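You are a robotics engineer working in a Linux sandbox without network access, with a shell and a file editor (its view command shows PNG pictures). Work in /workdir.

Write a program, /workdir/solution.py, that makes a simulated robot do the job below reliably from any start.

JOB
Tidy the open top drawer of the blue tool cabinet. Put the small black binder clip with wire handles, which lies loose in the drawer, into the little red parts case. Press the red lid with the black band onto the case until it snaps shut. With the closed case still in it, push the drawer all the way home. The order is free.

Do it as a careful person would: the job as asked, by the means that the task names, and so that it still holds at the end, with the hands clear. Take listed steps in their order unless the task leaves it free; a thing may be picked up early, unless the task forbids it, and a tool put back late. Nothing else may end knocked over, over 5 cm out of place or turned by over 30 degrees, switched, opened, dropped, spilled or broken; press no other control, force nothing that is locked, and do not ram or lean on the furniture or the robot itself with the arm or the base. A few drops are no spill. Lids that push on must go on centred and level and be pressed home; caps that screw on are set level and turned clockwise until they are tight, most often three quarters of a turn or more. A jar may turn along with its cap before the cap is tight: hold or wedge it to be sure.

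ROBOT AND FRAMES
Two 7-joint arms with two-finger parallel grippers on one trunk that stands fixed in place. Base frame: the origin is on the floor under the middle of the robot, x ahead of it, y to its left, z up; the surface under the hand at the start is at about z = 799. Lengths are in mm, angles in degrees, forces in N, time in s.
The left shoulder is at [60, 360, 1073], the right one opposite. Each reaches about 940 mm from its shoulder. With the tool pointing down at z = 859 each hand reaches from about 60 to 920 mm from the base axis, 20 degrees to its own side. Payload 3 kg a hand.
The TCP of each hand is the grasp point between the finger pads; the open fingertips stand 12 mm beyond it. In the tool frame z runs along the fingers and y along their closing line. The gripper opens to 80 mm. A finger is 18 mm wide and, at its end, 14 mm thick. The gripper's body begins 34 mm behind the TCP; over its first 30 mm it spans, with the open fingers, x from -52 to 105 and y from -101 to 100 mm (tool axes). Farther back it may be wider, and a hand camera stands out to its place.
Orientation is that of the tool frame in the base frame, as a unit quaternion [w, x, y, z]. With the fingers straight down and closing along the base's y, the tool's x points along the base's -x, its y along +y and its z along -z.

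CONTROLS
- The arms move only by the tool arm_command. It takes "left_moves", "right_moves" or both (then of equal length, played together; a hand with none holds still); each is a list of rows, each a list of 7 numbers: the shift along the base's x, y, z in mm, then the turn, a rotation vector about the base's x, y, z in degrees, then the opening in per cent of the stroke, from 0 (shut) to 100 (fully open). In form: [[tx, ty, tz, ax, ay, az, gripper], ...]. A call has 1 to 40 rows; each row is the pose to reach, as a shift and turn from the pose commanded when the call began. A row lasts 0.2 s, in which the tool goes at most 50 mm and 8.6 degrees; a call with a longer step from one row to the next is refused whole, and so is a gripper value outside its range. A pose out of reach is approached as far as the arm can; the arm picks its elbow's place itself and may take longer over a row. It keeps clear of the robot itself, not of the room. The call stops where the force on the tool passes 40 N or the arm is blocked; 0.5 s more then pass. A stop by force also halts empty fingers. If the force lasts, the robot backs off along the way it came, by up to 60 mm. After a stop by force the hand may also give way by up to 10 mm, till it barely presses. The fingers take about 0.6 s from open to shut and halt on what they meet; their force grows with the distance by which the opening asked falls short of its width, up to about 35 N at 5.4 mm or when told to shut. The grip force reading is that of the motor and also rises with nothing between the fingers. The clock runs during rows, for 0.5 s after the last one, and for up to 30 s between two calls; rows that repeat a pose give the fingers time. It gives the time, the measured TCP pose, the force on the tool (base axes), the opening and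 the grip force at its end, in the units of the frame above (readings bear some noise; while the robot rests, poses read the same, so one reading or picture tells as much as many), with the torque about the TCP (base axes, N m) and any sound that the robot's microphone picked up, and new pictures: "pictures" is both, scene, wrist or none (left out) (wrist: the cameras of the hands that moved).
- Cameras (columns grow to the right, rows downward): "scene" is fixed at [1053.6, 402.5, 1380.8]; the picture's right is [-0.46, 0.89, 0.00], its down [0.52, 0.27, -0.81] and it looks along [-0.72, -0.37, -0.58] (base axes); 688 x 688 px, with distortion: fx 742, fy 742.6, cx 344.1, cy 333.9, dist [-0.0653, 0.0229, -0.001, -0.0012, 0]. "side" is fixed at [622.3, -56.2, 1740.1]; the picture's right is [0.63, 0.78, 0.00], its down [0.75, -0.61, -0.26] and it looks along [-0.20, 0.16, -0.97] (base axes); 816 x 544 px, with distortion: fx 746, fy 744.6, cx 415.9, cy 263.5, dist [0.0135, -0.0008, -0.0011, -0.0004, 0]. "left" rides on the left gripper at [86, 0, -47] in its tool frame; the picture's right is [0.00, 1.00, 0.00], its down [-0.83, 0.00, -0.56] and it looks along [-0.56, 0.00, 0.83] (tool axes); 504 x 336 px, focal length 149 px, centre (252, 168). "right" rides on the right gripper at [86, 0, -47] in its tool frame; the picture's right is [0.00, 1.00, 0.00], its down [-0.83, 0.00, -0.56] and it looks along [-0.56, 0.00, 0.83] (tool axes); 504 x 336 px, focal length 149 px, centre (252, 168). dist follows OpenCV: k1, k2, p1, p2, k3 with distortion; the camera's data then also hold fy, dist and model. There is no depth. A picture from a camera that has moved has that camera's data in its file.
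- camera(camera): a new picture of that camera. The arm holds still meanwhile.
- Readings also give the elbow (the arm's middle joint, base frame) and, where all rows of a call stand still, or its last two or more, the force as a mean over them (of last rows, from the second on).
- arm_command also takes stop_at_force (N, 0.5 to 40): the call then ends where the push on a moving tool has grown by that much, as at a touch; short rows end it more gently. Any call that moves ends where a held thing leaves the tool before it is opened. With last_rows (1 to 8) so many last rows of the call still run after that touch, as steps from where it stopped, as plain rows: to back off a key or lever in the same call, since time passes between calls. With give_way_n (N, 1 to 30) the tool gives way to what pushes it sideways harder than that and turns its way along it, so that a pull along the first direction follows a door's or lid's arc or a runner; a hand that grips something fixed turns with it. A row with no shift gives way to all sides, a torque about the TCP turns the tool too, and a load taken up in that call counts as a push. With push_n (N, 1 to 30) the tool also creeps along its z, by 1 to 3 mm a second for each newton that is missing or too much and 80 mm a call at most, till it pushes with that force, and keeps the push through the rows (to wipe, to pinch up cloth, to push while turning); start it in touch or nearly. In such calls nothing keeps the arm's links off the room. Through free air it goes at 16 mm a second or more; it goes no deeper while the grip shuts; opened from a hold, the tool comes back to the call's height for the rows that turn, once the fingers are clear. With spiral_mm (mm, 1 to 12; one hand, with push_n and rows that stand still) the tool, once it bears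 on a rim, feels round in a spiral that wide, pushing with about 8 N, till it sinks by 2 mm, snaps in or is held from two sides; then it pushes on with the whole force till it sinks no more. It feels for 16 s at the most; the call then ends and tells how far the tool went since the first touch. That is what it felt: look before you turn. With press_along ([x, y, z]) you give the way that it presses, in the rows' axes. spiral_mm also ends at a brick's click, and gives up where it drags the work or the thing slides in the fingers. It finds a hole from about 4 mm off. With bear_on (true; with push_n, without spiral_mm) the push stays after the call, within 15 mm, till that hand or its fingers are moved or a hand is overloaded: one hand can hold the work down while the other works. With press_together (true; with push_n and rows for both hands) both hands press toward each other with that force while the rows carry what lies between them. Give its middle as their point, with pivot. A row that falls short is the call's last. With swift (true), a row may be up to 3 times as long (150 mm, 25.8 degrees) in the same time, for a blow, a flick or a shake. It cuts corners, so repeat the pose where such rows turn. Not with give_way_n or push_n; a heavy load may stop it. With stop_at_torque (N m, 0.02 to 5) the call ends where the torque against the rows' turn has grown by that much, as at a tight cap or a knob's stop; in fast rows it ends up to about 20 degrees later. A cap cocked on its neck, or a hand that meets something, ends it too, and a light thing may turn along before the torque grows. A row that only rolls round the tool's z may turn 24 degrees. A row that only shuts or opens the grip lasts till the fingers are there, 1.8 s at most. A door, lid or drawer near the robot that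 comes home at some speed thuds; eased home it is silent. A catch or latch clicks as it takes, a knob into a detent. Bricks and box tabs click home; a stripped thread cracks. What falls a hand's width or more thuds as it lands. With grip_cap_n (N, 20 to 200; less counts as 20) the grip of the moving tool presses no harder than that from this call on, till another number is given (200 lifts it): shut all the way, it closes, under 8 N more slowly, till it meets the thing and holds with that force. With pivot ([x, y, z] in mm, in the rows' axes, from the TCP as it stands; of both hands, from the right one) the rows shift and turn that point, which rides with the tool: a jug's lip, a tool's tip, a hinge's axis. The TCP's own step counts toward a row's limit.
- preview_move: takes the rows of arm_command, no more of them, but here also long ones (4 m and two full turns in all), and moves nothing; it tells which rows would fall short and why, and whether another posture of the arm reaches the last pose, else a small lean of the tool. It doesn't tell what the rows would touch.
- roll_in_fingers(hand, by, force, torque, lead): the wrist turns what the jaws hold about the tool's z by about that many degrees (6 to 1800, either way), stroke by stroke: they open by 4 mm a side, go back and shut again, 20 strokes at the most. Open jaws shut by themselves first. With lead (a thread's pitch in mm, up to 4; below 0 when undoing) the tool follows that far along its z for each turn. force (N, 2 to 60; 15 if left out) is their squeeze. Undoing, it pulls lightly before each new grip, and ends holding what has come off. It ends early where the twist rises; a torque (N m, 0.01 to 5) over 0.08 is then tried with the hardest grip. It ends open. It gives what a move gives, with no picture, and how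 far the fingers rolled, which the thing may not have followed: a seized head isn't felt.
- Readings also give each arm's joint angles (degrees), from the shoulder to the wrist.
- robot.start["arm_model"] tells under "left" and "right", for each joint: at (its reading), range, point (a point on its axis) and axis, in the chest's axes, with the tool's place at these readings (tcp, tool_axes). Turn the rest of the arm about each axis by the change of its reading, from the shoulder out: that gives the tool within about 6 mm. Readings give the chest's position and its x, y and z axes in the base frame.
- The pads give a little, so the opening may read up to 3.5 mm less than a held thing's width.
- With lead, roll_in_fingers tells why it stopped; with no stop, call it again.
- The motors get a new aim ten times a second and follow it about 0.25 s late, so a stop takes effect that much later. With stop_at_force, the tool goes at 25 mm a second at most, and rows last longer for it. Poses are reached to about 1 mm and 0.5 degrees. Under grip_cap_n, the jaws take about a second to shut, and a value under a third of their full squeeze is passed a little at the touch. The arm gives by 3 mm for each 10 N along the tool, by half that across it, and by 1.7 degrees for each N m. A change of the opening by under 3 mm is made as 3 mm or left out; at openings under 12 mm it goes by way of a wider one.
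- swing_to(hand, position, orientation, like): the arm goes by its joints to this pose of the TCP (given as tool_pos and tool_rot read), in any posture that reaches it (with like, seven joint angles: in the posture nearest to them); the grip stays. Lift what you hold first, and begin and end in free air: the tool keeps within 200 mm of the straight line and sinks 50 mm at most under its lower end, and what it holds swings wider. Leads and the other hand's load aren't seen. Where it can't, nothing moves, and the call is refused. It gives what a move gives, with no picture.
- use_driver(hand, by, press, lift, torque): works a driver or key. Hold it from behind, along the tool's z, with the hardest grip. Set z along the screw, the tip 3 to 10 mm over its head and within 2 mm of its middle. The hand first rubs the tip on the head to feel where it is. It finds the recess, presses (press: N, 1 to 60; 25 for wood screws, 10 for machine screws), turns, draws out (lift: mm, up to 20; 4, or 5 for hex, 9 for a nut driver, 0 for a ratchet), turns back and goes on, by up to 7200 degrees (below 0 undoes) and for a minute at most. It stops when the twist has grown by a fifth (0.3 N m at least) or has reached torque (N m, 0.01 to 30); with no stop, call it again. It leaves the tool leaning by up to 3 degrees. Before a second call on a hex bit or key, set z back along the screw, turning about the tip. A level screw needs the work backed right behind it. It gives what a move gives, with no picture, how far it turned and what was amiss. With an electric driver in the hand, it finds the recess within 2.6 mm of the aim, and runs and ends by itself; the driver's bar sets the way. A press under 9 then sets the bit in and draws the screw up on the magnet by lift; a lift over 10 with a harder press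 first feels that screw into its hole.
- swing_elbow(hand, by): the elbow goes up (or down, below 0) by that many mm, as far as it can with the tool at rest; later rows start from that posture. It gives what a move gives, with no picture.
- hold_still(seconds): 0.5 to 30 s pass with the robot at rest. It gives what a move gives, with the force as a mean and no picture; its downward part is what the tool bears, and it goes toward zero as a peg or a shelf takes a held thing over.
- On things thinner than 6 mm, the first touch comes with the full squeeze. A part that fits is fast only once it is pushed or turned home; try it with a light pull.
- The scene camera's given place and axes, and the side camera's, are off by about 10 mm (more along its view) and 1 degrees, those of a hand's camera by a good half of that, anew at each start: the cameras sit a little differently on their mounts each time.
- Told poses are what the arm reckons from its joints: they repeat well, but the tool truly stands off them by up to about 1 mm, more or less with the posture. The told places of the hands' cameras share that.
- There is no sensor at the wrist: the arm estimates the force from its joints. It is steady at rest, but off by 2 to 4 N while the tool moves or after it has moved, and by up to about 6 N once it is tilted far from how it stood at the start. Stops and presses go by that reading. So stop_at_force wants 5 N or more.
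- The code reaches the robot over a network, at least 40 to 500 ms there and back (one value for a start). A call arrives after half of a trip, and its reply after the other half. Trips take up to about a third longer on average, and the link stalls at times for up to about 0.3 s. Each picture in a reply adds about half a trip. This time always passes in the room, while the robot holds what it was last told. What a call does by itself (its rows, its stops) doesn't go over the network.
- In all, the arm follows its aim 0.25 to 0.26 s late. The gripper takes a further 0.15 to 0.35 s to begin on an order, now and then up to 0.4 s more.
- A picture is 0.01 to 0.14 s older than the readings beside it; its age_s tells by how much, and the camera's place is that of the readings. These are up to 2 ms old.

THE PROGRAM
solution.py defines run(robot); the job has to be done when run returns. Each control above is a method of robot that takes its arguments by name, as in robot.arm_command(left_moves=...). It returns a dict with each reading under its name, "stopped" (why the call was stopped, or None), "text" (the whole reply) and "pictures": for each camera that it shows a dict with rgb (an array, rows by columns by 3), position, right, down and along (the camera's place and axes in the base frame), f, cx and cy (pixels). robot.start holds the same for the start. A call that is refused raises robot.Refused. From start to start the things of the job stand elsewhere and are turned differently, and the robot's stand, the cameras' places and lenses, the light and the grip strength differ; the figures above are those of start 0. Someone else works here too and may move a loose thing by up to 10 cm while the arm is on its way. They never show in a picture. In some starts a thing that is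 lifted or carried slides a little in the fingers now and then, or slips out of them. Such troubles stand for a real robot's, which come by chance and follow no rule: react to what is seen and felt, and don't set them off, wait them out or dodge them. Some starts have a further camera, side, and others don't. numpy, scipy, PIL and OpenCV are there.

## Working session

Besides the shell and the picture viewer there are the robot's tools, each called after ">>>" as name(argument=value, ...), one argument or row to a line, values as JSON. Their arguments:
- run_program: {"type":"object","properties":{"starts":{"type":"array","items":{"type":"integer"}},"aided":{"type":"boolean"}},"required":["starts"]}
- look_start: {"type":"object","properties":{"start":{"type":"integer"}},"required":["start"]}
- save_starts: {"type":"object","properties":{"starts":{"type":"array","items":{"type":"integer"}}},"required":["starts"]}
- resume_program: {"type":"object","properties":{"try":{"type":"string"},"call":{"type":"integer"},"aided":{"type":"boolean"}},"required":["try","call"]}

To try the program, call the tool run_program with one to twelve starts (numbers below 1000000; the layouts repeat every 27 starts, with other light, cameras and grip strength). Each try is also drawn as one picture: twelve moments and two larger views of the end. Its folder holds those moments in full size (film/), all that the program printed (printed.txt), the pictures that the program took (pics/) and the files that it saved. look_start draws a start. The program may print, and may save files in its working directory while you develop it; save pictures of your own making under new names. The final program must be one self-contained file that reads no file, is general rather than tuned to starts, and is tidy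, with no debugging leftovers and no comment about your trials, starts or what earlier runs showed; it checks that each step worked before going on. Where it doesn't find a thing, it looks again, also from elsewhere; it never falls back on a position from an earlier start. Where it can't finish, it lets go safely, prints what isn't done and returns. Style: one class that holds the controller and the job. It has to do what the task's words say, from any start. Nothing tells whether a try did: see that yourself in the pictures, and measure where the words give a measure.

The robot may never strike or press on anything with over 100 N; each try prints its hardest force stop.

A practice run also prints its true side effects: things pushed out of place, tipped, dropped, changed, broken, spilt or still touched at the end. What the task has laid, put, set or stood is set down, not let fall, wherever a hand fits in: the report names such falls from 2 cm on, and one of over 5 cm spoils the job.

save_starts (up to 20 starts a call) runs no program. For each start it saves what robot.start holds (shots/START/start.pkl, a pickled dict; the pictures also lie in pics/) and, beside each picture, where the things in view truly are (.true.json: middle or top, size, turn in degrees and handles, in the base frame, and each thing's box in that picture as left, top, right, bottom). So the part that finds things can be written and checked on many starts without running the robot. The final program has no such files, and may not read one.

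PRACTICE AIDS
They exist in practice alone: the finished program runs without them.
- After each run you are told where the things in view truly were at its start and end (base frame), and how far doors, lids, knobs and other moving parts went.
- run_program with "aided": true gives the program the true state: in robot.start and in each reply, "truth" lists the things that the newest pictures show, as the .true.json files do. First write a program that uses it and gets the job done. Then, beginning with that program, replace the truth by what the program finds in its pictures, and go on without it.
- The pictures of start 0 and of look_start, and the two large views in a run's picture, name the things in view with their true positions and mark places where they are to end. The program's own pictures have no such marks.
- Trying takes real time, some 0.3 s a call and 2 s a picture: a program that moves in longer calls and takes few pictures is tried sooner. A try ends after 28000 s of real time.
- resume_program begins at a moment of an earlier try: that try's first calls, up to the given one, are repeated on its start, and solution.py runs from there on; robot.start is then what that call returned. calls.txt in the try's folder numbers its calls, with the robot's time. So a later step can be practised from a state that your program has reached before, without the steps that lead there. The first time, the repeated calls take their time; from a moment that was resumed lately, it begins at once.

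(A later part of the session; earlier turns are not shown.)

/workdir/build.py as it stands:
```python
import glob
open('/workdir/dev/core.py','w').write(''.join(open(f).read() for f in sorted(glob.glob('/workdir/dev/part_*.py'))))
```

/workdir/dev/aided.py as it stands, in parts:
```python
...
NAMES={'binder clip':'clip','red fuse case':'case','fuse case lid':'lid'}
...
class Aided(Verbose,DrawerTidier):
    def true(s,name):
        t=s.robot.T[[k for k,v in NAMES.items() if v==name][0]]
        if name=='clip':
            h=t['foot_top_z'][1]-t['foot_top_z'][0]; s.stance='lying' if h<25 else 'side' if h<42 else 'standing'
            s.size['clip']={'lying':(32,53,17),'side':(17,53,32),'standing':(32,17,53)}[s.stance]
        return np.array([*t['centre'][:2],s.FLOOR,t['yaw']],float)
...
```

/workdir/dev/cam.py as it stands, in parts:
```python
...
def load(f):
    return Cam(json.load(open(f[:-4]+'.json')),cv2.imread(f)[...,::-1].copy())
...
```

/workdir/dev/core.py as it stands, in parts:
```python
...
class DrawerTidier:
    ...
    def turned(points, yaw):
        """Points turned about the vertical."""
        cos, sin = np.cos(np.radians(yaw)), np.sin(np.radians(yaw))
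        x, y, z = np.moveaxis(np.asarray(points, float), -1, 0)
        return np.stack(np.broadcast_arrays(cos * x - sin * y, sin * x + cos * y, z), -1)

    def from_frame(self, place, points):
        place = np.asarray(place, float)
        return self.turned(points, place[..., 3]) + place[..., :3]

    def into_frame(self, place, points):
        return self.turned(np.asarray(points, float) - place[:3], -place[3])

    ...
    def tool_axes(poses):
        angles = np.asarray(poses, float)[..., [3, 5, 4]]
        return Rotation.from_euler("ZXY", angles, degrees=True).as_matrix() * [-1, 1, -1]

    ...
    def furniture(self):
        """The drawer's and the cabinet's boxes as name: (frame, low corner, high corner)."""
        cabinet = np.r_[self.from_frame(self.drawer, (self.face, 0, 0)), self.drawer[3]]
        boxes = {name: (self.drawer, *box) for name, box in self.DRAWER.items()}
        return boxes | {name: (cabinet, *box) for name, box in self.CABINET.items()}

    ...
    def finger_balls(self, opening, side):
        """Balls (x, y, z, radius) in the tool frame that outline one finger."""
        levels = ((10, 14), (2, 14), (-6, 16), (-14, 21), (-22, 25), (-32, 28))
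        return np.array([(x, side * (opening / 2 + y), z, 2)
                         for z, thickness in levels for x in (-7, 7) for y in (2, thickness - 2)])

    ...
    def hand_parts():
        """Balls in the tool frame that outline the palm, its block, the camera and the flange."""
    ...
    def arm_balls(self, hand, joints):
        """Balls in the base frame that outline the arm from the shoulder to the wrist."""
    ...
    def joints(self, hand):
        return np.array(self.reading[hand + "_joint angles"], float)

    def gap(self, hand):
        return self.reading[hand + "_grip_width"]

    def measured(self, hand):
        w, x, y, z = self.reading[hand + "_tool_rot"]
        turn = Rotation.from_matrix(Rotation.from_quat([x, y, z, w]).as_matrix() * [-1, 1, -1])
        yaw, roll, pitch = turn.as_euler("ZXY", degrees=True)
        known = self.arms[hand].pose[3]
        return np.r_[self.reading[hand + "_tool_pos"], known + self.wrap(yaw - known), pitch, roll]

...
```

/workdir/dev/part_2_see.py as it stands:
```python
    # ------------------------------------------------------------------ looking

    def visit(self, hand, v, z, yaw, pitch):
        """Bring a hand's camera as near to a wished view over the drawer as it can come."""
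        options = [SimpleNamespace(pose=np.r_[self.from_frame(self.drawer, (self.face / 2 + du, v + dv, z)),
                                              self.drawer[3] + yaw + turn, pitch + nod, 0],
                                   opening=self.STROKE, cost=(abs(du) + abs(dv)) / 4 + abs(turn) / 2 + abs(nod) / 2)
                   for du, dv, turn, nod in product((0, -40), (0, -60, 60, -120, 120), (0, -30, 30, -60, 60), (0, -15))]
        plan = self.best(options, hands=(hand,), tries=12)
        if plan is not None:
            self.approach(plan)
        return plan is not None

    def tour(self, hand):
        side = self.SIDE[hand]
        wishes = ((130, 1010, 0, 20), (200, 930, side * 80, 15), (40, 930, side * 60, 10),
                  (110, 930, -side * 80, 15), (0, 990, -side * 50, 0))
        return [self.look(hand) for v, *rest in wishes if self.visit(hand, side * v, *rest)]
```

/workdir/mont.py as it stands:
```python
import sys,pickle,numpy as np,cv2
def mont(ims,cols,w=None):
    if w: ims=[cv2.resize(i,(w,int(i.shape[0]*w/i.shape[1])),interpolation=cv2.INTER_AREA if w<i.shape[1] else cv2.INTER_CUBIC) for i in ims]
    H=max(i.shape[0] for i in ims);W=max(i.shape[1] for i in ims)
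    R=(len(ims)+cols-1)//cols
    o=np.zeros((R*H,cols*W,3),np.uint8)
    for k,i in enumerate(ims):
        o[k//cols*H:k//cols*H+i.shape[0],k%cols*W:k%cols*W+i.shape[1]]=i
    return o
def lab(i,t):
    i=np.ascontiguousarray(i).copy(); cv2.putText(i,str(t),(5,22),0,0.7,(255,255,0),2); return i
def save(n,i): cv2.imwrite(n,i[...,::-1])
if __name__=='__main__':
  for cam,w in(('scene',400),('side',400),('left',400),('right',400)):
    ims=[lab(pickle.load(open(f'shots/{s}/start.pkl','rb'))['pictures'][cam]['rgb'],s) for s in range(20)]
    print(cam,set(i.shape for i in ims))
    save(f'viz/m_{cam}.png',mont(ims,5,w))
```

View /workdir/viz/a.png

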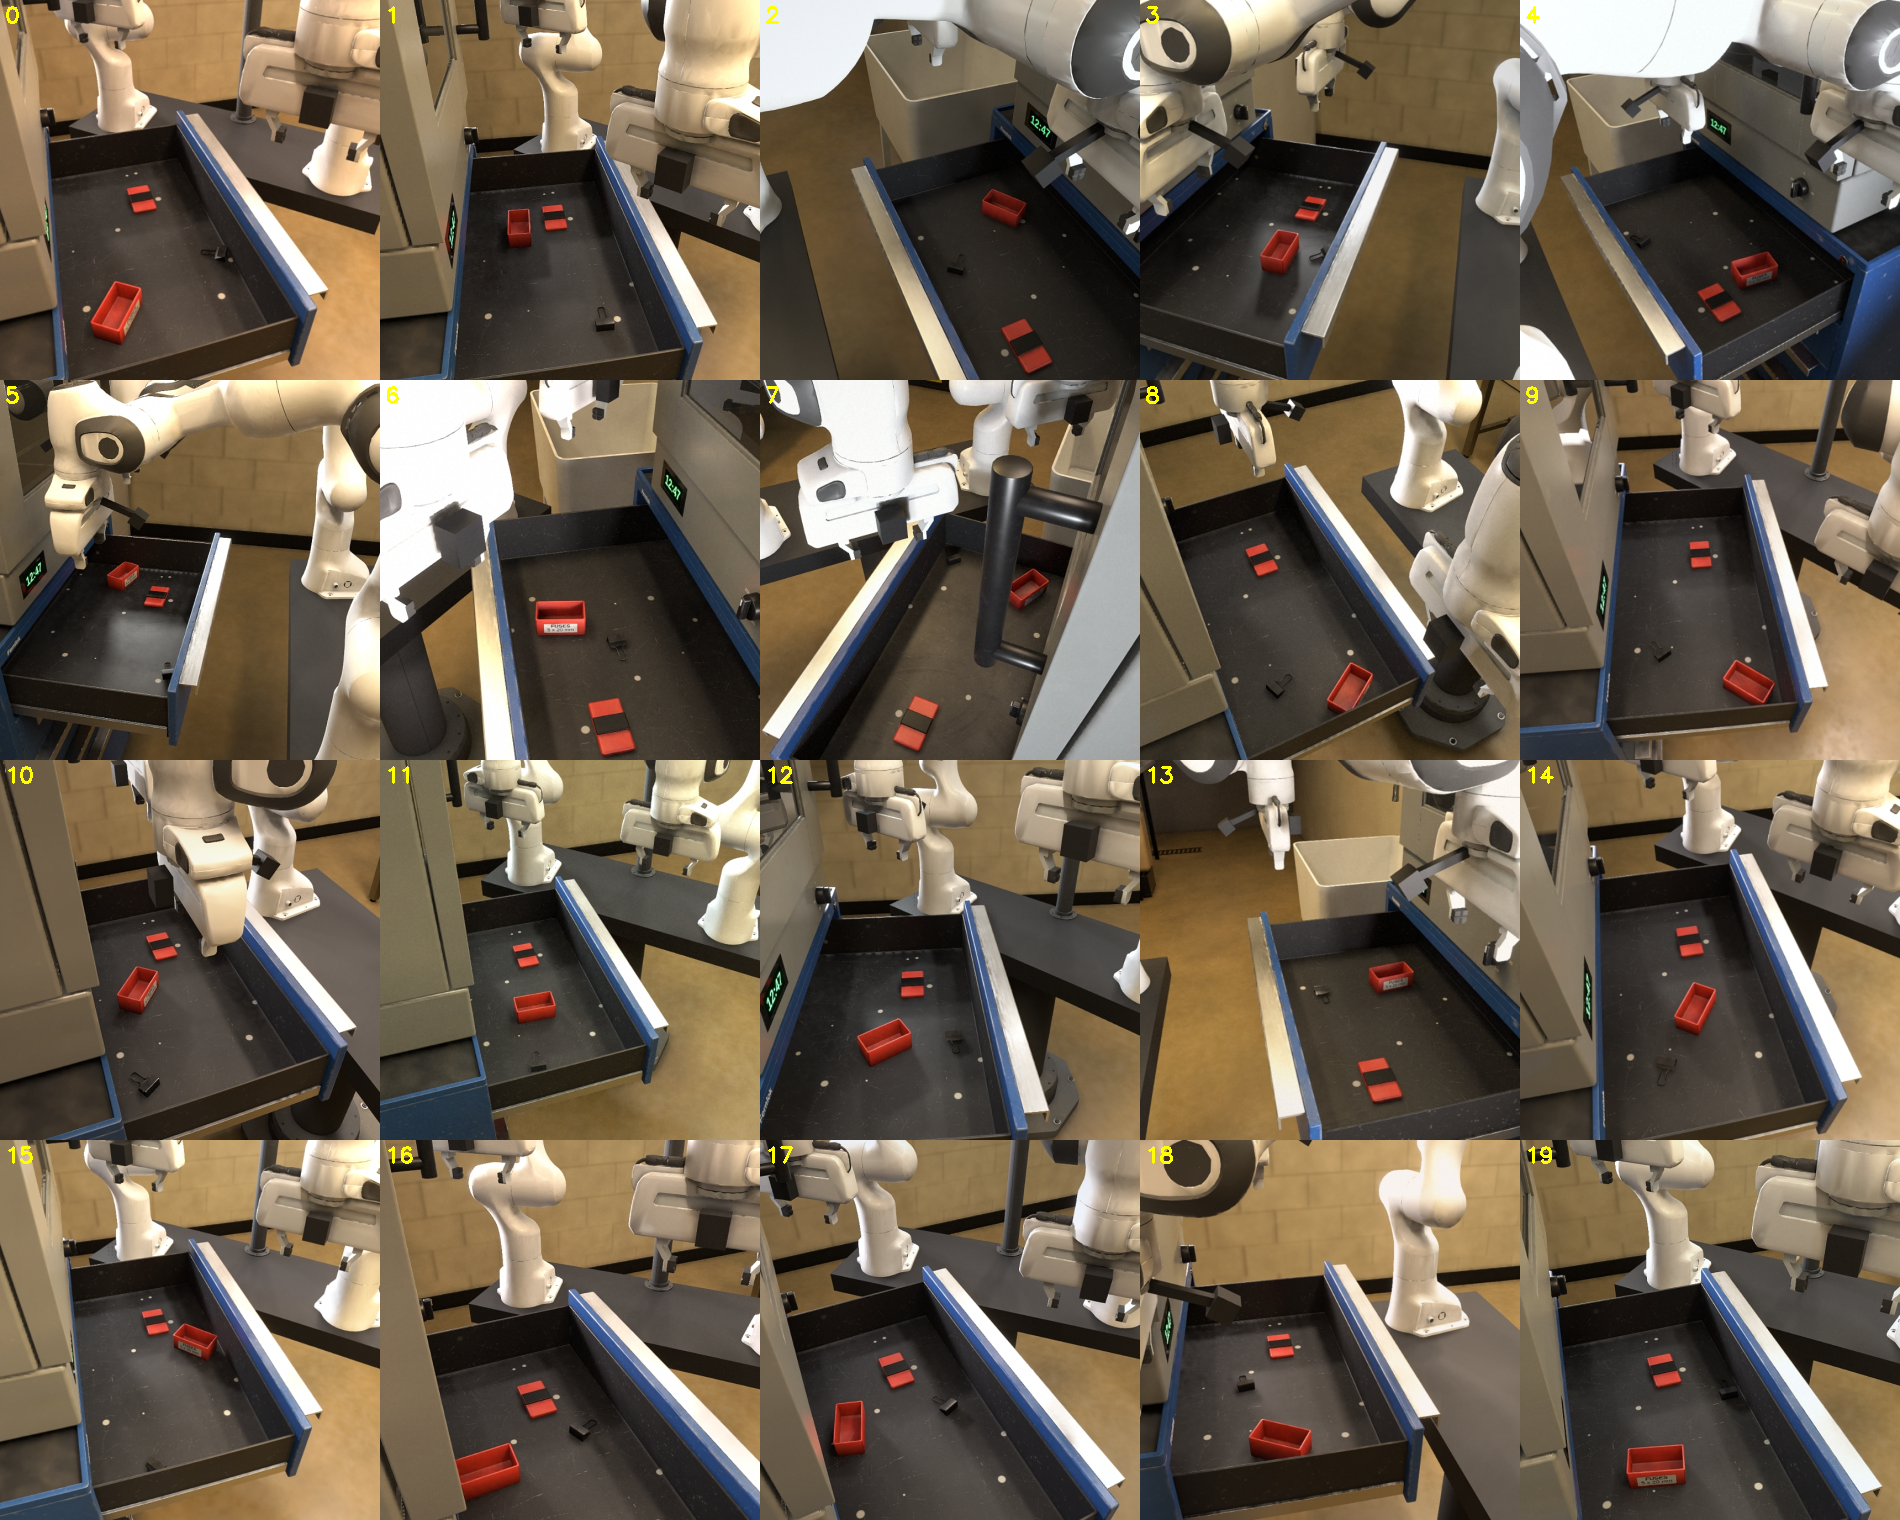

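```bash
cd /workdir && python3 - <<'E'
import sys; sys.path.insert(0,'dev')
import pickle,numpy as np,cv2
from mont import *
L=pickle.load(open('runs/014_start33/log.pkl','rb'))
o=[]
for i,(n,k,r,T) in enumerate(L):
    for cn,p in (r.get('pictures') or {}).items():
        if cn in('left','right'): o.append(lab(p['rgb'],f'{i}{cn[0]}'))
print(len(o)); save('viz/a.png',mont(o[:20],4,480))
print(L[0][2]['pictures']['left'].keys()); print({k:v for k,v in L[0][2]['pictures']['scene'].items() if k!='rgb'})
for i,(n,k,r,T) in enumerate(L):
    if n=='camera': print(i,{a:b for a,b in r.items() if a not in('pictures','truth')}); break
E
```

```text
20
dict_keys(['position', 'right', 'down', 'along', 'f', 'cx', 'cy', 'age_s', 'rgb'])
{'position': array([ 860.5, -176.4, 1591. ]), 'right': array([0.6051, 0.7962, 0.    ]), 'down': array([ 0.6421, -0.488 , -0.5912]), 'along': array([-0.4707,  0.3577, -0.8065]), 'f': 807.0, 'cx': 344.1, 'cy': 333.9, 'fy': 807.7, 'dist': array([-0.0653,  0.0229, -0.001 , -0.0012,  0.    ]), 'model': 'radial', 'age_s': 0.065}
3 {'stopped': None, 'text': 'taken', 'taken': ''}
```

View /workdir/viz/a.png

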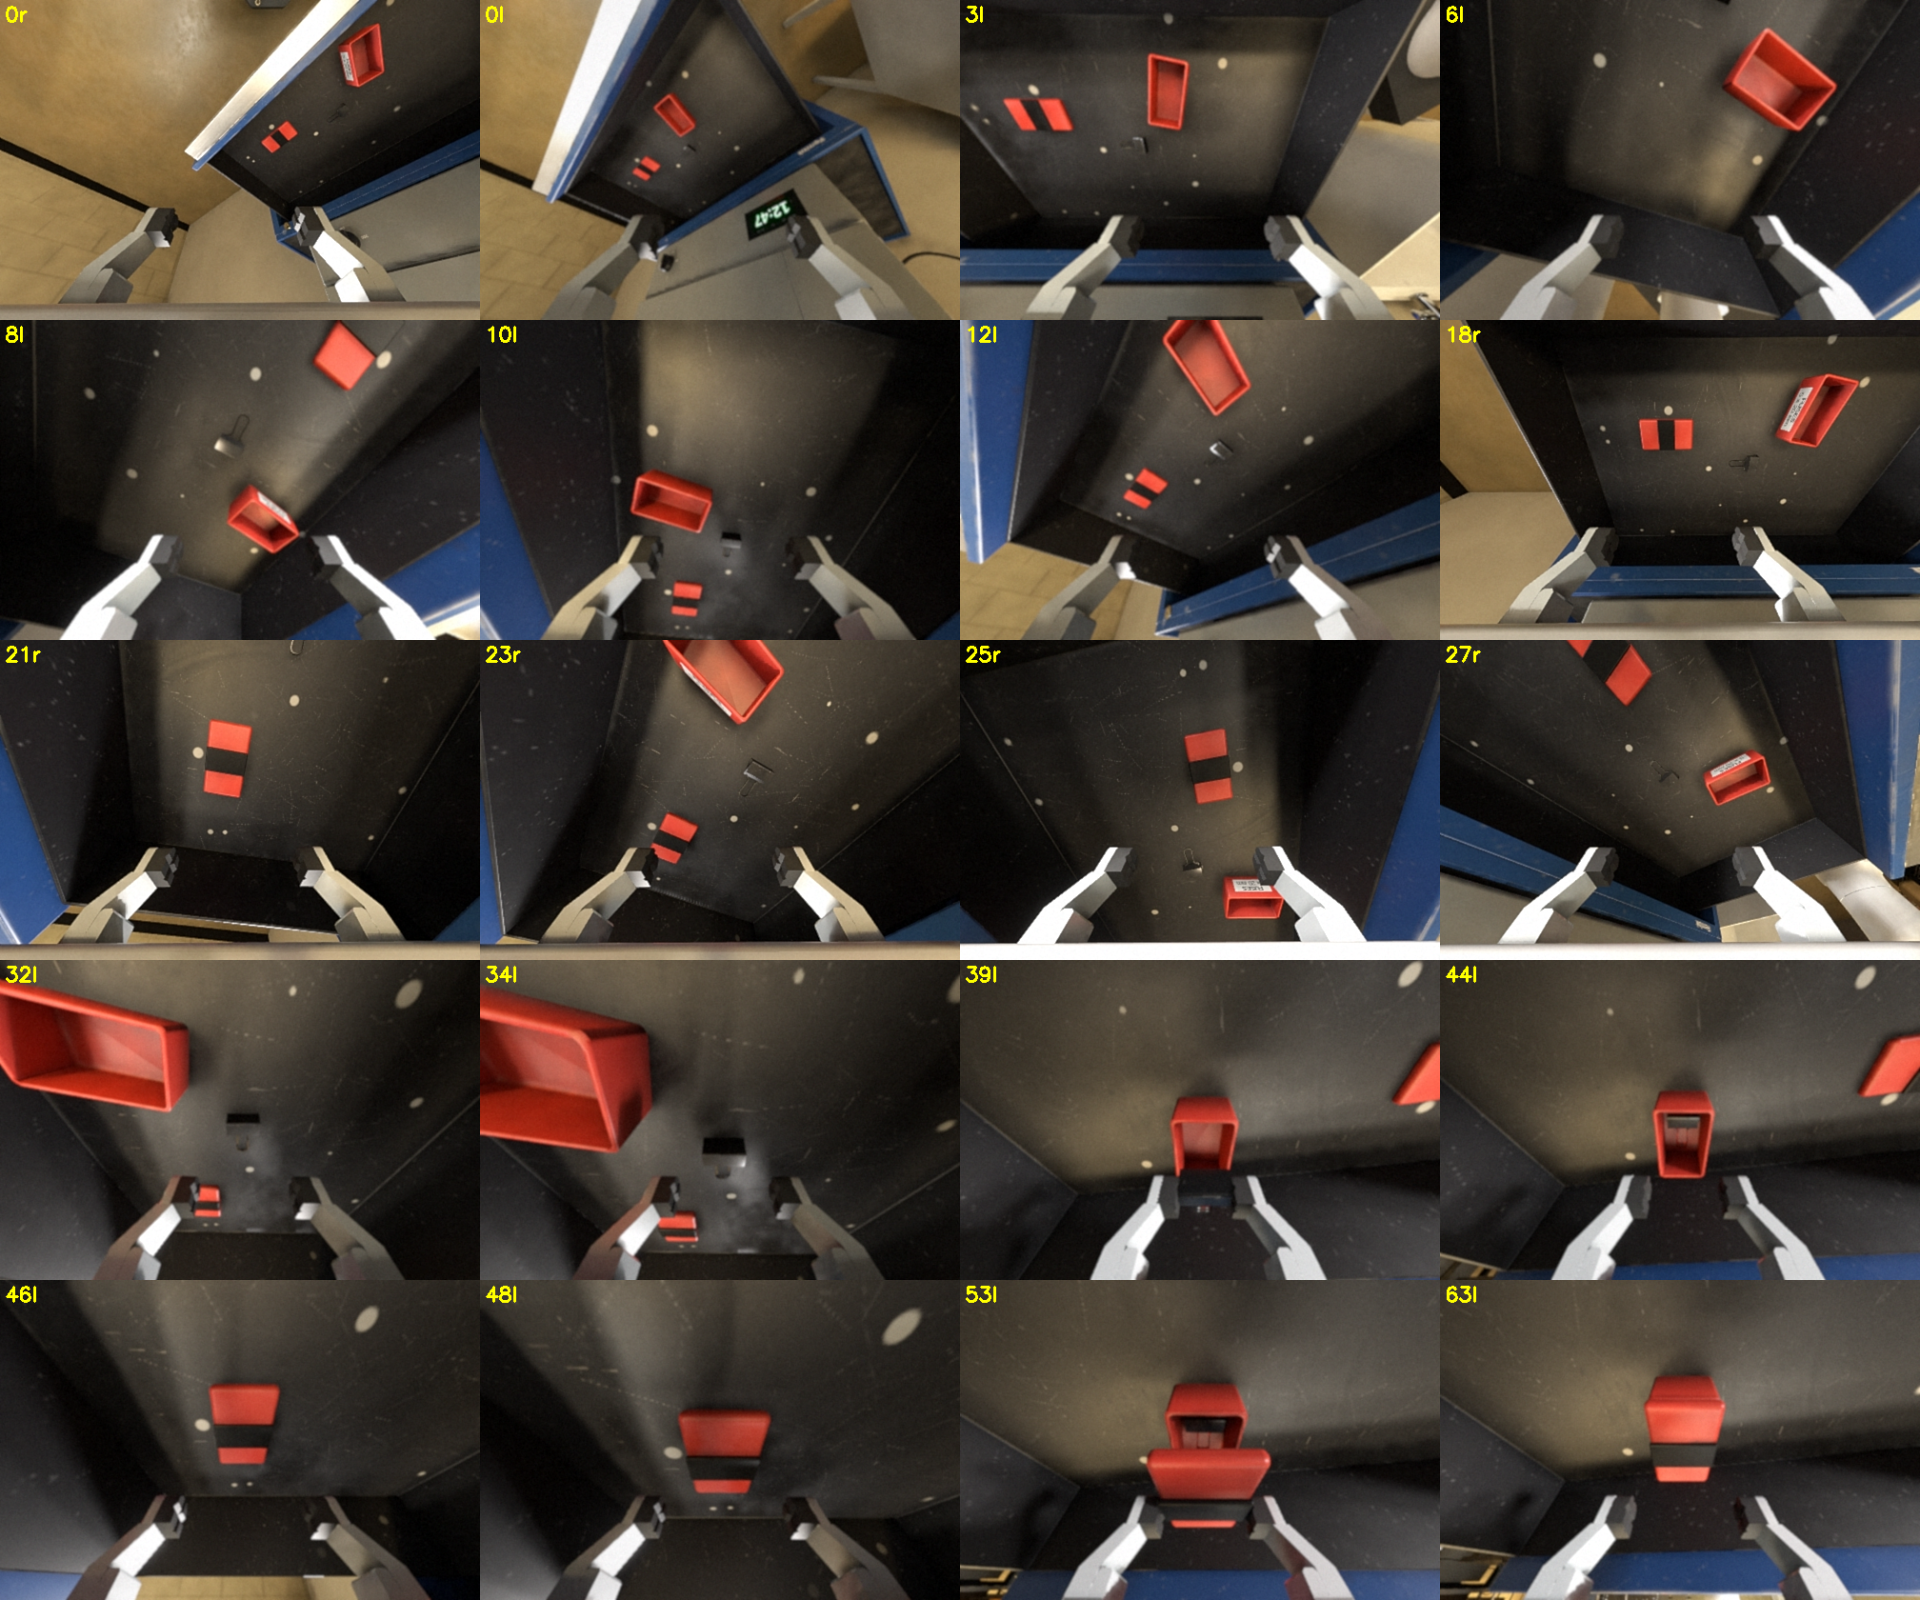

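```bash
cd /workdir && cp dev/part_2_see.py /tmp/old_see.py && cat > dev/part_2_pictures.py <<'E'
    # ------------------------------------------------------------------ pictures

    def block(self, frame, low, high):
        """An upright box as a block: (origin, axes, low corner, high corner)."""
        return frame[:3], self.turned(np.eye(3), frame[3]).T, np.array(low, float), np.array(high, float)

    def robot_blocks(self):
        """Blocks that cover the arms, the hands and what they hold."""
        blocks = []
        for hand, arm in self.arms.items():
            pose = self.measured(hand)
            fingers = [self.finger_balls(self.gap(hand), side) for side in (-1, 1)]
            parts = [part for balls in fingers for part in (balls[:12], balls[8:])] + self.hand_parts()
            blocks += [(pose[:3], self.tool_axes(pose), (balls[:, :3] - balls[:, 3:]).min(0) - 3,
                        (balls[:, :3] + balls[:, 3:]).max(0) + 3) for balls in parts]
            blocks += [self.block(np.r_[ball[:3], 0], [-ball[3]] * 3, [ball[3]] * 3)
                       for ball in self.arm_balls(hand, self.joints(hand))]
        return blocks

    def view(self, camera, picture):
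        """A picture with its camera's told data and the robot's parts as they stood."""
        axes = np.transpose([picture[key] for key in ("right", "down", "along")])
        return SimpleNamespace(camera=camera, rgb=picture["rgb"].astype(np.float32), robot=self.robot_blocks(),
                               position=np.array(picture["position"], float), axes=Rotation.from_matrix(axes),
                               focal=np.array([picture["f"], picture.get("fy", picture["f"])]),
                               centre=np.array([picture["cx"], picture["cy"]]) - 0.5,
                               lens=picture.get("dist", np.zeros(5)))

    def eye(self, view):
        """The camera's position and axes, corrected for how it sits on its mount."""
        shift, turn = self.mounts[view.camera].reshape(2, 3)
        return view.position + view.axes.apply(shift), (view.axes * Rotation.from_rotvec(turn, degrees=True)).as_matrix()

    def project(self, view, points):
        position, axes = self.eye(view)
        x, y, depth = np.moveaxis((points - position) @ axes, -1, 0)
        x, y = (np.clip(value / np.maximum(depth, 1e-3), -3, 3) for value in (x, y))
        if np.any(view.lens):
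            k1, k2, p1, p2, k3 = view.lens
            square = x * x + y * y
            gain = 1 + square * (k1 + square * (k2 + square * k3))
            x, y = (x * gain + 2 * p1 * x * y + p2 * (square + 2 * x * x),
                    y * gain + 2 * p2 * x * y + p1 * (square + 2 * y * y))
        return np.stack([x, y], -1) * view.focal + view.centre

    def pixel_size(self, view, points):
        position, axes = self.eye(view)
        return np.maximum((points - position) @ axes[:, 2], 1) / view.focal[0]

    @staticmethod
    def colours(view, pixels):
        return cv2.remap(view.rgb, pixels.astype(np.float32), None, cv2.INTER_LINEAR, borderMode=cv2.BORDER_REPLICATE)

    def visible(self, view, points, blocks):
        """Which points lie in the picture and are hidden neither by the robot nor by these blocks."""
        pixels = self.project(view, points)
        seen = ((pixels > 3) & (pixels < np.array(view.rgb.shape[1::-1]) - 4)).all(-1)
        position = self.eye(view)[0]
        origins, axes, lows, highs = (np.array(column)[:, None] for column in zip(*view.robot, *blocks))
        start, rays = (position - origins) @ axes[:, 0], (points[seen] - position) @ axes[:, 0] + 1e-6
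        first, second = (lows - start) / rays, (highs - start) / rays
        enter, leave = np.minimum(first, second).max(-1), np.maximum(first, second).min(-1)
        seen[seen] = ~((0 < enter) & (enter < leave) & (enter < 0.99)).any(0)
        return seen

    @staticmethod
    def tint(cue, rgb):
        """How well colours answer to a cue, from -1 to 1."""
        red, green, blue = np.moveaxis(rgb, -1, 0)
        if cue == "red":
            return np.clip(((red - np.maximum(green, blue)) / (red + 20) - 0.33) / 0.1, -1, 1)
        if cue == "blue":
            return np.clip(((blue - red) / (blue + 20) - 0.2) / 0.1, -1, 1)
        return np.clip((green - 100) / 30, -1, 1)

    def grid(self, frame, half, pitch):
        """Level points round a frame's origin, along its axes."""
        u, v = (pitch * np.arange(-int(size / pitch), int(size / pitch) + 1) for size in half)
        return self.from_frame(frame, np.stack(np.broadcast_arrays(u[:, None], v, 0), -1))

    def coverage(self, view, cells, blocks):
        """How fully each cell of a grid is in sight."""
        rows, columns = (np.linspace(0, size - 1, min(size, 12 + size // 8)).round().astype(int) for size in cells.shape[:2])
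        seen = self.visible(view, cells[np.ix_(rows, columns)], blocks).astype(np.float32)
        return np.maximum(2 * cv2.resize(seen, cells.shape[1::-1]) - 1, 0)

    def scan(self, layer, cells, pitch, template, yaws):
        """Slide and turn a template over a grid. Gives the scores by yaw and cell.

        The template's entries are (cue, weight, point). layer(cue, height) gives for each cell the
        evidence for the cue and the weight of the views behind it.
        """
        reach = int(max(np.linalg.norm(point[:2]) for *_, point in template) / pitch) + 1
        rows, columns = np.array(cells.shape[:2]) - 2 * reach
        layers = [layer(cue, round(point[2])) for cue, _, point in template]
        scores = np.full((len(yaws), *cells.shape[:2]), -1.0, np.float32)
        for score, yaw in zip(scores, yaws):
            total, weights = np.zeros((2, rows, columns), np.float32)
            corners = (self.turned([point for *_, point in template], yaw)[:, :2] / pitch).round().astype(int) + reach
            for (_, weight, _), (evidence, seen), (i, j) in zip(template, layers, corners):
                total += weight * evidence[i:i + rows, j:j + columns]
                weights += abs(weight) * seen[i:i + rows, j:j + columns]
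            score[reach:-reach, reach:-reach] = total / (weights + 0.25)
        return scores
E
cat > ds.py <<'E'
"""dataset helpers"""
import sys,pickle,glob,time; sys.path.insert(0,'/workdir/dev')
from aided import *
from mont import *
RUNS=['010_start0','011_start1','013_start2','010_start3','014_start31','013_start5','014_start33','013_start7','013_start8','013_start9','011_start10','014_start38','014_start39','014_start40','014_start41','011_start15','014_start43','013_start17','014_start45','011_start19']
class R: pass
def truth(c,T):
    d=T['top tool cabinet drawer']; yaw=np.degrees(np.arctan2(-d['axis'][1],-d['axis'][0])); yaw=round(yaw/15)*15.
    o={'drawer':np.r_[np.array([*d['centre'][:2],0])+c.turned((-103,0,0),yaw),yaw],'face':d['now']-18.5}
    for k,n in NAMES.items():
        if k in T: o[n]=np.array([*T[k]['centre'][:2],T[k]['foot_top_z'][0],T[k]['yaw']]); o[n+'T']=T[k]
    return o
def load(run,cls=None):
    """controller + views (with .call, .truth)"""
    L=pickle.load(open(f'/workdir/runs/{run}/log.pkl','rb')); r=R(); r.start=L[0][2]; c=(cls or DrawerTidier)(r); V=[]
    for i,(n,k,x,T) in enumerate(L):
        if 'left_tool_pos' in x: c.reading=x
        for cn,p in (x.get('pictures') or {}).items():
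            v=c.view(cn,p); v.call=i; v.truth=truth(c,T) if T else None; v.reading=c.reading; V.append(v)
    c.reading=L[0][2]; c.L=L
    return c,V
def survey_views(run,V):
    import re
    n=[int(m) for m in re.findall(r'\[(\d+) t=\d+\] views',open(f'/workdir/runs/{run}/log.txt').read())][-1]
    return [v for v in V if v.call<=n]
E
python3 build.py; python3 - <<'E'
from ds import *
o=[]
for run in RUNS[:20:2]:
    c,V=load(run); t=V[0].truth; c.drawer=t['drawer']; c.face=t['face']
    cells=c.grid(np.array([450,30,930,0.]),(500,500),5)
    for cue in ('blue','light'):
        tot=0;w=0
        for v in V:
            if v.call==0:
                s=c.coverage(v,cells,[]); tot=tot+s*c.tint(cue,c.colours(v,c.project(v,cells))); w=w+s
        im=np.dstack([128+127*tot/(w+.25)]*3).astype(np.uint8); o.append(lab(cv2.resize(im,(380,380)),run[4:]+cue))
save('viz/a.png',mont(o,5))
E
```

```text
(no output)
```

View /workdir/viz/a.png

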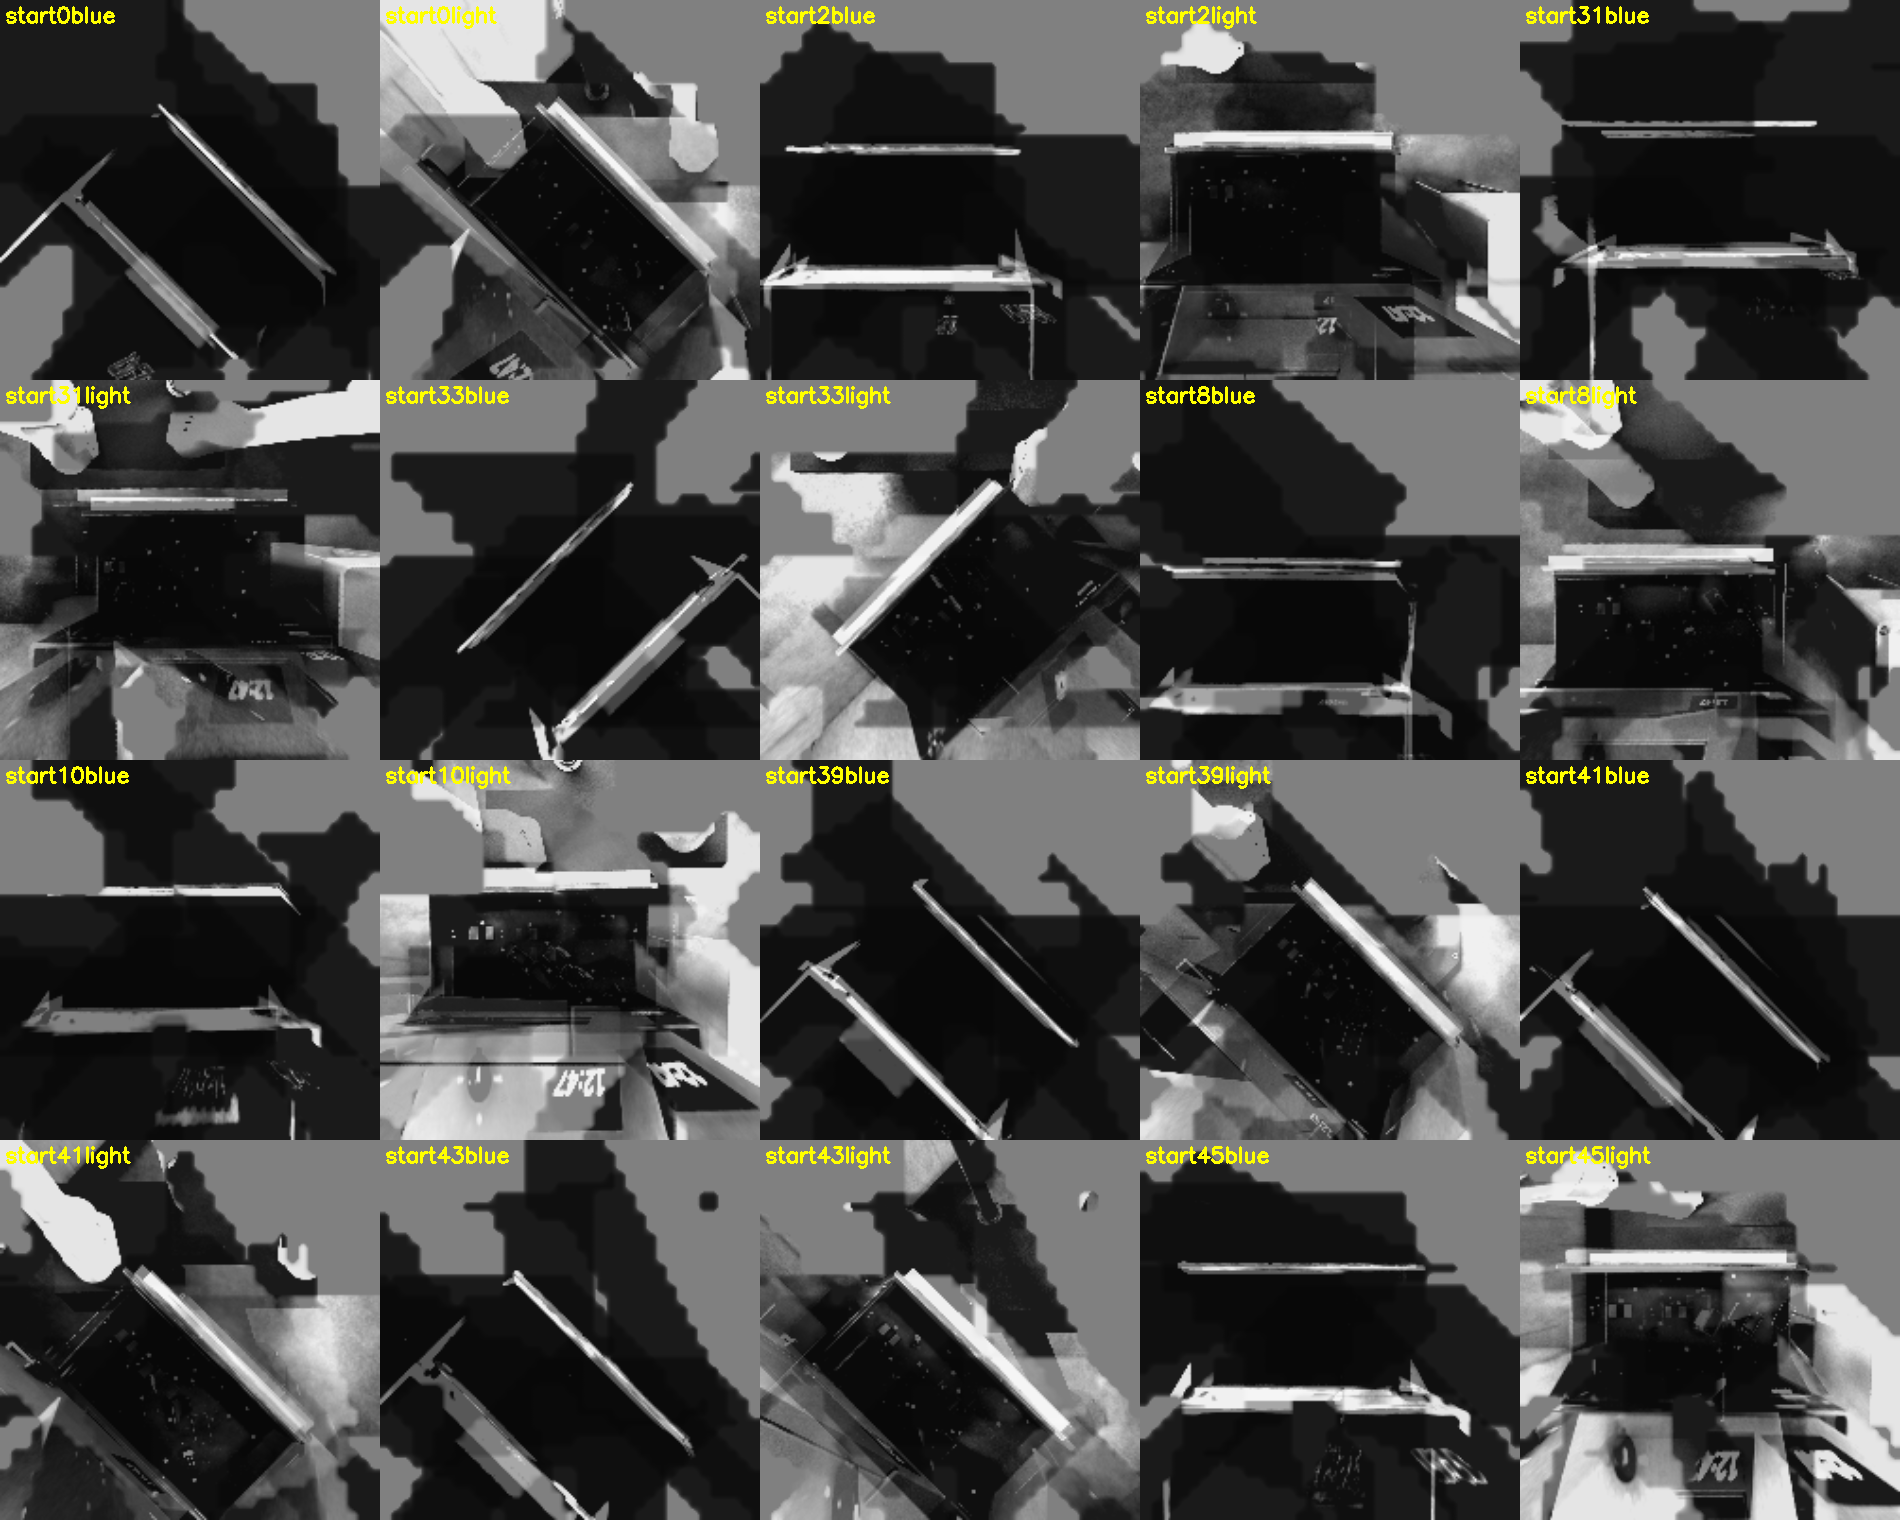

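```bash
cd /workdir && python3 - <<'E'
s=open('dev/part_2_pictures.py').read()
a=s.index('    def scan(self')
s=s[:a]+'''    def evidence(self, view, cells, pitch, cue):
        """How well the view answers to a cue at each cell of a grid."""
        return self.tint(cue, self.colours(view, self.project(view, cells)))

    def scan(self, views, template, frame, half, pitch, yaws, blocks=()):
        """Slide and turn a template over a level window. Gives the best score and its place.

        The template's entries are (cue, weight, points). The yaws count from the window's.
        """
        entries = [(cue, weight / len(points), point) for cue, weight, points in template for point in points]
        points = np.array([point for *_, point in entries], float)
        reach = int(np.linalg.norm(points[:, :2], axis=1).max() / pitch) + 2
        cells = self.grid(frame, np.add(half, reach * pitch), pitch)
        rows, columns = np.array(cells.shape[:2]) - 2 * reach
        layers = {}
        for height in set(points[:, 2]):
            level = cells + (0, 0, height)
            weights = [self.coverage(view, level, blocks) * self.trust(view, level) for view in views]
            for cue in {cue for cue, _, point in entries if point[2] == height}:
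                layers[cue, height] = (sum(weight * self.evidence(view, level, pitch, cue)
                                           for view, weight in zip(views, weights)), sum(weights))
        best = (-np.inf, None)
        for yaw in yaws:
            total, seen = np.zeros((2, rows, columns), np.float32)
            corners = (self.turned(points, yaw)[:, :2] / pitch).round().astype(int) + reach
            for (cue, weight, point), (i, j) in zip(entries, corners):
                layer, weights = layers[cue, point[2]]
                total += weight * layer[i:i + rows, j:j + columns]
                seen += abs(weight) * weights[i:i + rows, j:j + columns]
            scores = total / (seen + 0.15)
            i, j = np.unravel_index(scores.argmax(), scores.shape)
            if scores[i, j] > best[0]:
                best = (scores[i, j], np.r_[cells[i + reach, j + reach], frame[3] + yaw])
        return best

    def trust(self, view, points):
        """A view's weight: hand cameras count more, and the more the nearer they are."""
        return (200 / np.maximum(np.linalg.norm(points - view.position, axis=-1), 150)).astype(np.float32) ** 1.5

    def spot_drawer(self, views):
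        """Find the drawer roughly by its blue front, its bright handle and its dark floor."""
        def row(u, v, z, count):
            return [(u, across, z) for across in np.linspace(-v, v, count)]

        template = [("blue", 0.3, row(-11, 306, 930, 25)), ("blue", -0.1, row(-11, 328, 930, 2) + row(-11, 345, 930, 2)),
                    ("blue", -0.1, row(-32, 280, 930, 15)), ("light", 0.25, row(-28, 282, 930, 15) + row(-45, 282, 930, 15)),
                    ("light", -0.25, row(30, 280, 900, 8) + row(120, 280, 900, 8) + row(210, 280, 900, 8))]
        score, place = self.scan(views, template, np.array([450.0, 0, 0, 0]), (400, 450), 8, range(-90, 91, 3))
        return self.scan(views, template, place, (24, 40), 3, np.arange(-3, 3.1, 0.5))
'''
open('dev/part_2_pictures.py','w').write(s)
E
python3 build.py; python3 - <<'E'
from ds import *
for run in RUNS:
    c,V=load(run); t=V[0].truth; S=[v for v in V if v.call==0]; t0=time.time()
    o=[]
    for vs in (S,[v for v in S if v.camera!='side']):
        s,p=c.spot_drawer(vs); o+=[round(float(s),2),np.r_[c.into_frame(t['drawer'],p[:3])[:2],p[3]-t['drawer'][3]]]
    print(run,*o,round(time.time()-t0,1))
E
```

```text
010_start0 0.64 [ 3.8 -5.7  0.5] 0.61 [   8.4 -138.9    2. ] 0.4
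011_start1 0.63 [11.6  0.2  2. ] 0.69 [11.6  0.2  2. ] 0.3
013_start2 0.68 [ 6.  7. -1.] 0.64 [ 5.7  6.  -1.5] 0.3
010_start3 0.75 [10.  3. -1.] 0.74 [10.   9.   0.5] 0.4
014_start31 0.49 [ -8.  -59.    0.5] 0.57 [-11. -59.   1.] 0.4
013_start5 0.56 [-1.  -3.  -0.5] 0.5 [-1. 15. -1.] 0.4
014_start33 0.64 [ 0.6  9.9 -1.5] 0.65 [ 3.6  9.9 -2. ] 0.4
013_start7 0.66 [ 6.3 -6.2 -0.5] 0.67 [ 6.6 -3.5 -1. ] 0.4
013_start8 0.63 [-6. 12.  0.] 0.63 [-3. 12.  1.] 0.4
013_start9 0.74 [ 9.8 -4.8  0.5] 0.73 [ 9.8 -4.8  0.5] 0.4
011_start10 0.68 [11. 13.  1.] 0.67 [11. 10.  1.] 0.4
014_start38 0.61 [ 9.   1.2 -0.5] 0.58 [ 9.   1.2 -0.5] 0.4
014_start39 0.78 [  5.6 -16.1   0. ] 0.78 [  5.6 -16.1   0. ] 0.4
014_start40 0.55 [10.  3.  0.] 0.61 [16.  0.  1.] 0.4
014_start41 0.48 [  69.1 -430.2   15. ] 0.47 [  69.  -449.2   15. ] 0.4
011_start15 0.76 [9.8 6.2 0.5] 0.76 [9.8 6.2 0.5] 0.4
014_start43 0.69 [  15.4 -175.5    4. ] 0.69 [  15.4 -175.5    4. ] 0.4
013_start17 0.73 [  3.3 -13.4   0.5] 0.74 [  3.3 -13.4   0.5] 0.4
014_start45 0.64 [-2. -1.  0.] 0.62 [ 6.  14.   1.5] 0.4
011_start19 0.65 [ 9.  -9.7  1.5] 0.66 [ 9.  -9.7  1.5] 0.4
```

```bash
cd /workdir && python3 - <<'E'
s=open('dev/part_2_pictures.py').read()
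a=s.index('        layers = {}'); b=s.index('    def trust')
s=s[:a]+'''        layers = {}
        for height in set(points[:, 2]):
            level = cells + (0, 0, height)
            weights = [self.coverage(view, level, blocks) * self.trust(view, level) for view in views]
            for cue in {cue for cue, _, point in entries if point[2] == height}:
                layers[cue, height] = sum(weight * self.evidence(view, level, pitch, cue)
                                          for view, weight in zip(views, weights)) / (sum(weights) + 0.05)
        best = (-np.inf, None)
        for yaw in yaws:
            corners = (self.turned(points, yaw)[:, :2] / pitch).round().astype(int) + reach
            scores = sum(weight * layers[cue, point[2]][i:i + rows, j:j + columns]
                         for (cue, weight, point), (i, j) in zip(entries, corners))
            i, j = np.unravel_index(scores.argmax(), scores.shape)
            if scores[i, j] > best[0]:
                best = (scores[i, j], np.r_[cells[i + reach, j + reach], frame[3] + yaw])
        return best

'''+s[b:]
open('dev/part_2_pictures.py','w').write(s)
E
cat > t20.py <<'E'
from ds import *
def st(s):
    S=pickle.load(open(f'shots/{s}/start.pkl','rb')); import json; T={}
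    for f in glob.glob(f'shots/{s}/pics/*.true.json'): T|={t['name']:t for t in json.load(open(f))['things']}
    r=R(); r.start=S; c=DrawerTidier(r); return c,[c.view(k,p) for k,p in S['pictures'].items()],truth(c,T)
def all_starts():
    for s in range(20): yield (s,*st(s))
    for run in RUNS:
        if int(run.split('t')[-1])>26:
            c,V=load(run); yield run,c,[v for v in V if v.call==0],V[0].truth
if __name__=='__main__':
  for run,c,S,t in all_starts():
    t0=time.time(); o=[]
    for vs in (S,[v for v in S if v.camera!='side']):
        s,p=c.spot_drawer(vs); o+=[round(float(s),2),np.r_[c.into_frame(t['drawer'],p[:3])[:2],p[3]-t['drawer'][3]]]
    print(run,*o,round(time.time()-t0,1))
E
python3 build.py; python3 t20.py
```

```text
0 0.72 [ 3.8 -6.4  0.5] 0.72 [ 3.8 -6.4  0.5] 0.4
1 0.69 [11.6 -0.5  1.5] 0.75 [10.9 -0.5  1.5] 0.3
2 0.77 [ 6.  7. -1.] 0.63 [ 5.7  6.  -1.5] 0.3
3 0.79 [ 13. -19.   0.] 0.79 [ 13. -19.   0.] 0.3
4 0.42 [ 13.  -19.   -0.5] 0.63 [ 16.  -16.   -0.5] 0.3
5 0.61 [ 2. -1.  0.] 0.49 [-1.  20.  -0.5] 0.3
6 0.71 [ 3.8  1.2 -2. ] 0.71 [ 3.6  6.9 -2. ] 0.3
7 0.73 [  6.3 -15.2  -1. ] 0.71 [  6.6 -11.8  -1. ] 0.3
8 0.62 [-1.5 12.8  1.5] 0.65 [ 7.7 10.3  2. ] 0.3
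9 0.8 [6.8 1.2 0.5] 0.8 [6.8 1.2 0.5] 0.3
10 0.7 [11. 13.  1.] 0.63 [11. 13.  1.] 0.3
11 0.77 [ 0.6 12.5  1. ] 0.74 [ 0.6 16.2  1. ] 0.3
12 0.79 [5.2 9.9 0.5] 0.77 [ 8.2 21.9  0.5] 0.3
13 0.63 [ 5.  27.  -0.5] 0.73 [8. 3. 0.] 0.3
14 0.83 [ 0.6 -4.8  0. ] 0.83 [0.6 1.2 1. ] 0.3
15 0.78 [ 6.8 14.5 -1. ] 0.77 [9.8 8.5 0.5] 0.3
16 0.71 [3.3 0.2 0.5] 0.7 [3.3 9.2 0.5] 0.3
17 0.8 [  3.3 -14.1   0.5] 0.82 [  3.3 -13.4   0.5] 0.3
18 0.47 [ -5. -25.   0.] 0.7 [16.  9.  0.] 0.3
19 0.73 [ 9.  -8.1  1.5] 0.76 [ 9.  -2.1  1.5] 0.3
014_start31 0.46 [ -8.  -60.    0.5] 0.6 [-10. -55.   1.] 0.3
014_start33 0.71 [ 3.6 -2.1 -2. ] 0.74 [ 3.6 -1.8 -2. ] 0.3
014_start38 0.7 [ 9.   1.2 -0.5] 0.66 [ 9.   1.2 -0.5] 0.3
014_start39 0.84 [5.6 4.2 0. ] 0.8 [ 5.6 22.9  0. ] 0.3
014_start40 0.52 [ 7. -3. -2.] 0.57 [16.  0.  1.] 0.3
014_start41 0.53 [ 14.6 -24.7   0.5] 0.5 [ 14.6 -24.7   0.5] 0.3
014_start43 0.72 [6. 4. 2.] 0.71 [6.1 0.4 2.5] 0.3
014_start45 0.74 [-2.  -1.   0.5] 0.69 [ 6.  13.   1.5] 0.3
```

```bash
cd /workdir && cat >> ds.py <<'E'
EDG=[(a,b) for a in range(8) for b in range(a+1,8) if bin(a^b).count('1')==1]
def draw_box(c,v,im,blk,col,s=1,blocks=None):
    o,A,lo,hi=blk; P=np.array(list(product(*zip(lo,hi))))@A.T+o
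    for a,b in EDG:
        q=np.linspace(P[a],P[b],max(int(np.linalg.norm(P[a]-P[b])/4),3)); ok=c.visible(v,q,blocks or []); px=(c.project(v,q)+.5)*s-.5
        for p in px[ok]: cv2.circle(im,tuple((p*16).round().astype(int)),8,col,-1,cv2.LINE_AA,4)
def img(v,s=1,g=0.7):
    im=(255*(v.rgb/255)**g).astype(np.uint8); return cv2.resize(im,None,fx=s,fy=s,interpolation=cv2.INTER_CUBIC)
E
python3 - <<'E'
from ds import *
c,V=load('014_start31'); t=V[0].truth; c.drawer=t['drawer']; c.face=t['face']; o=[]
F=c.furniture(); B=[c.block(*b) for b in F.values()]
for v in V[:4]:
    im=img(v)
    for n in('panel','handle','rail'): draw_box(c,v,im,c.block(*F[n]),(0,255,0),1,B)
    o.append(lab(im,v.camera))
save('viz/a.png',mont(o,2))
E
```

```text
(no output)
```

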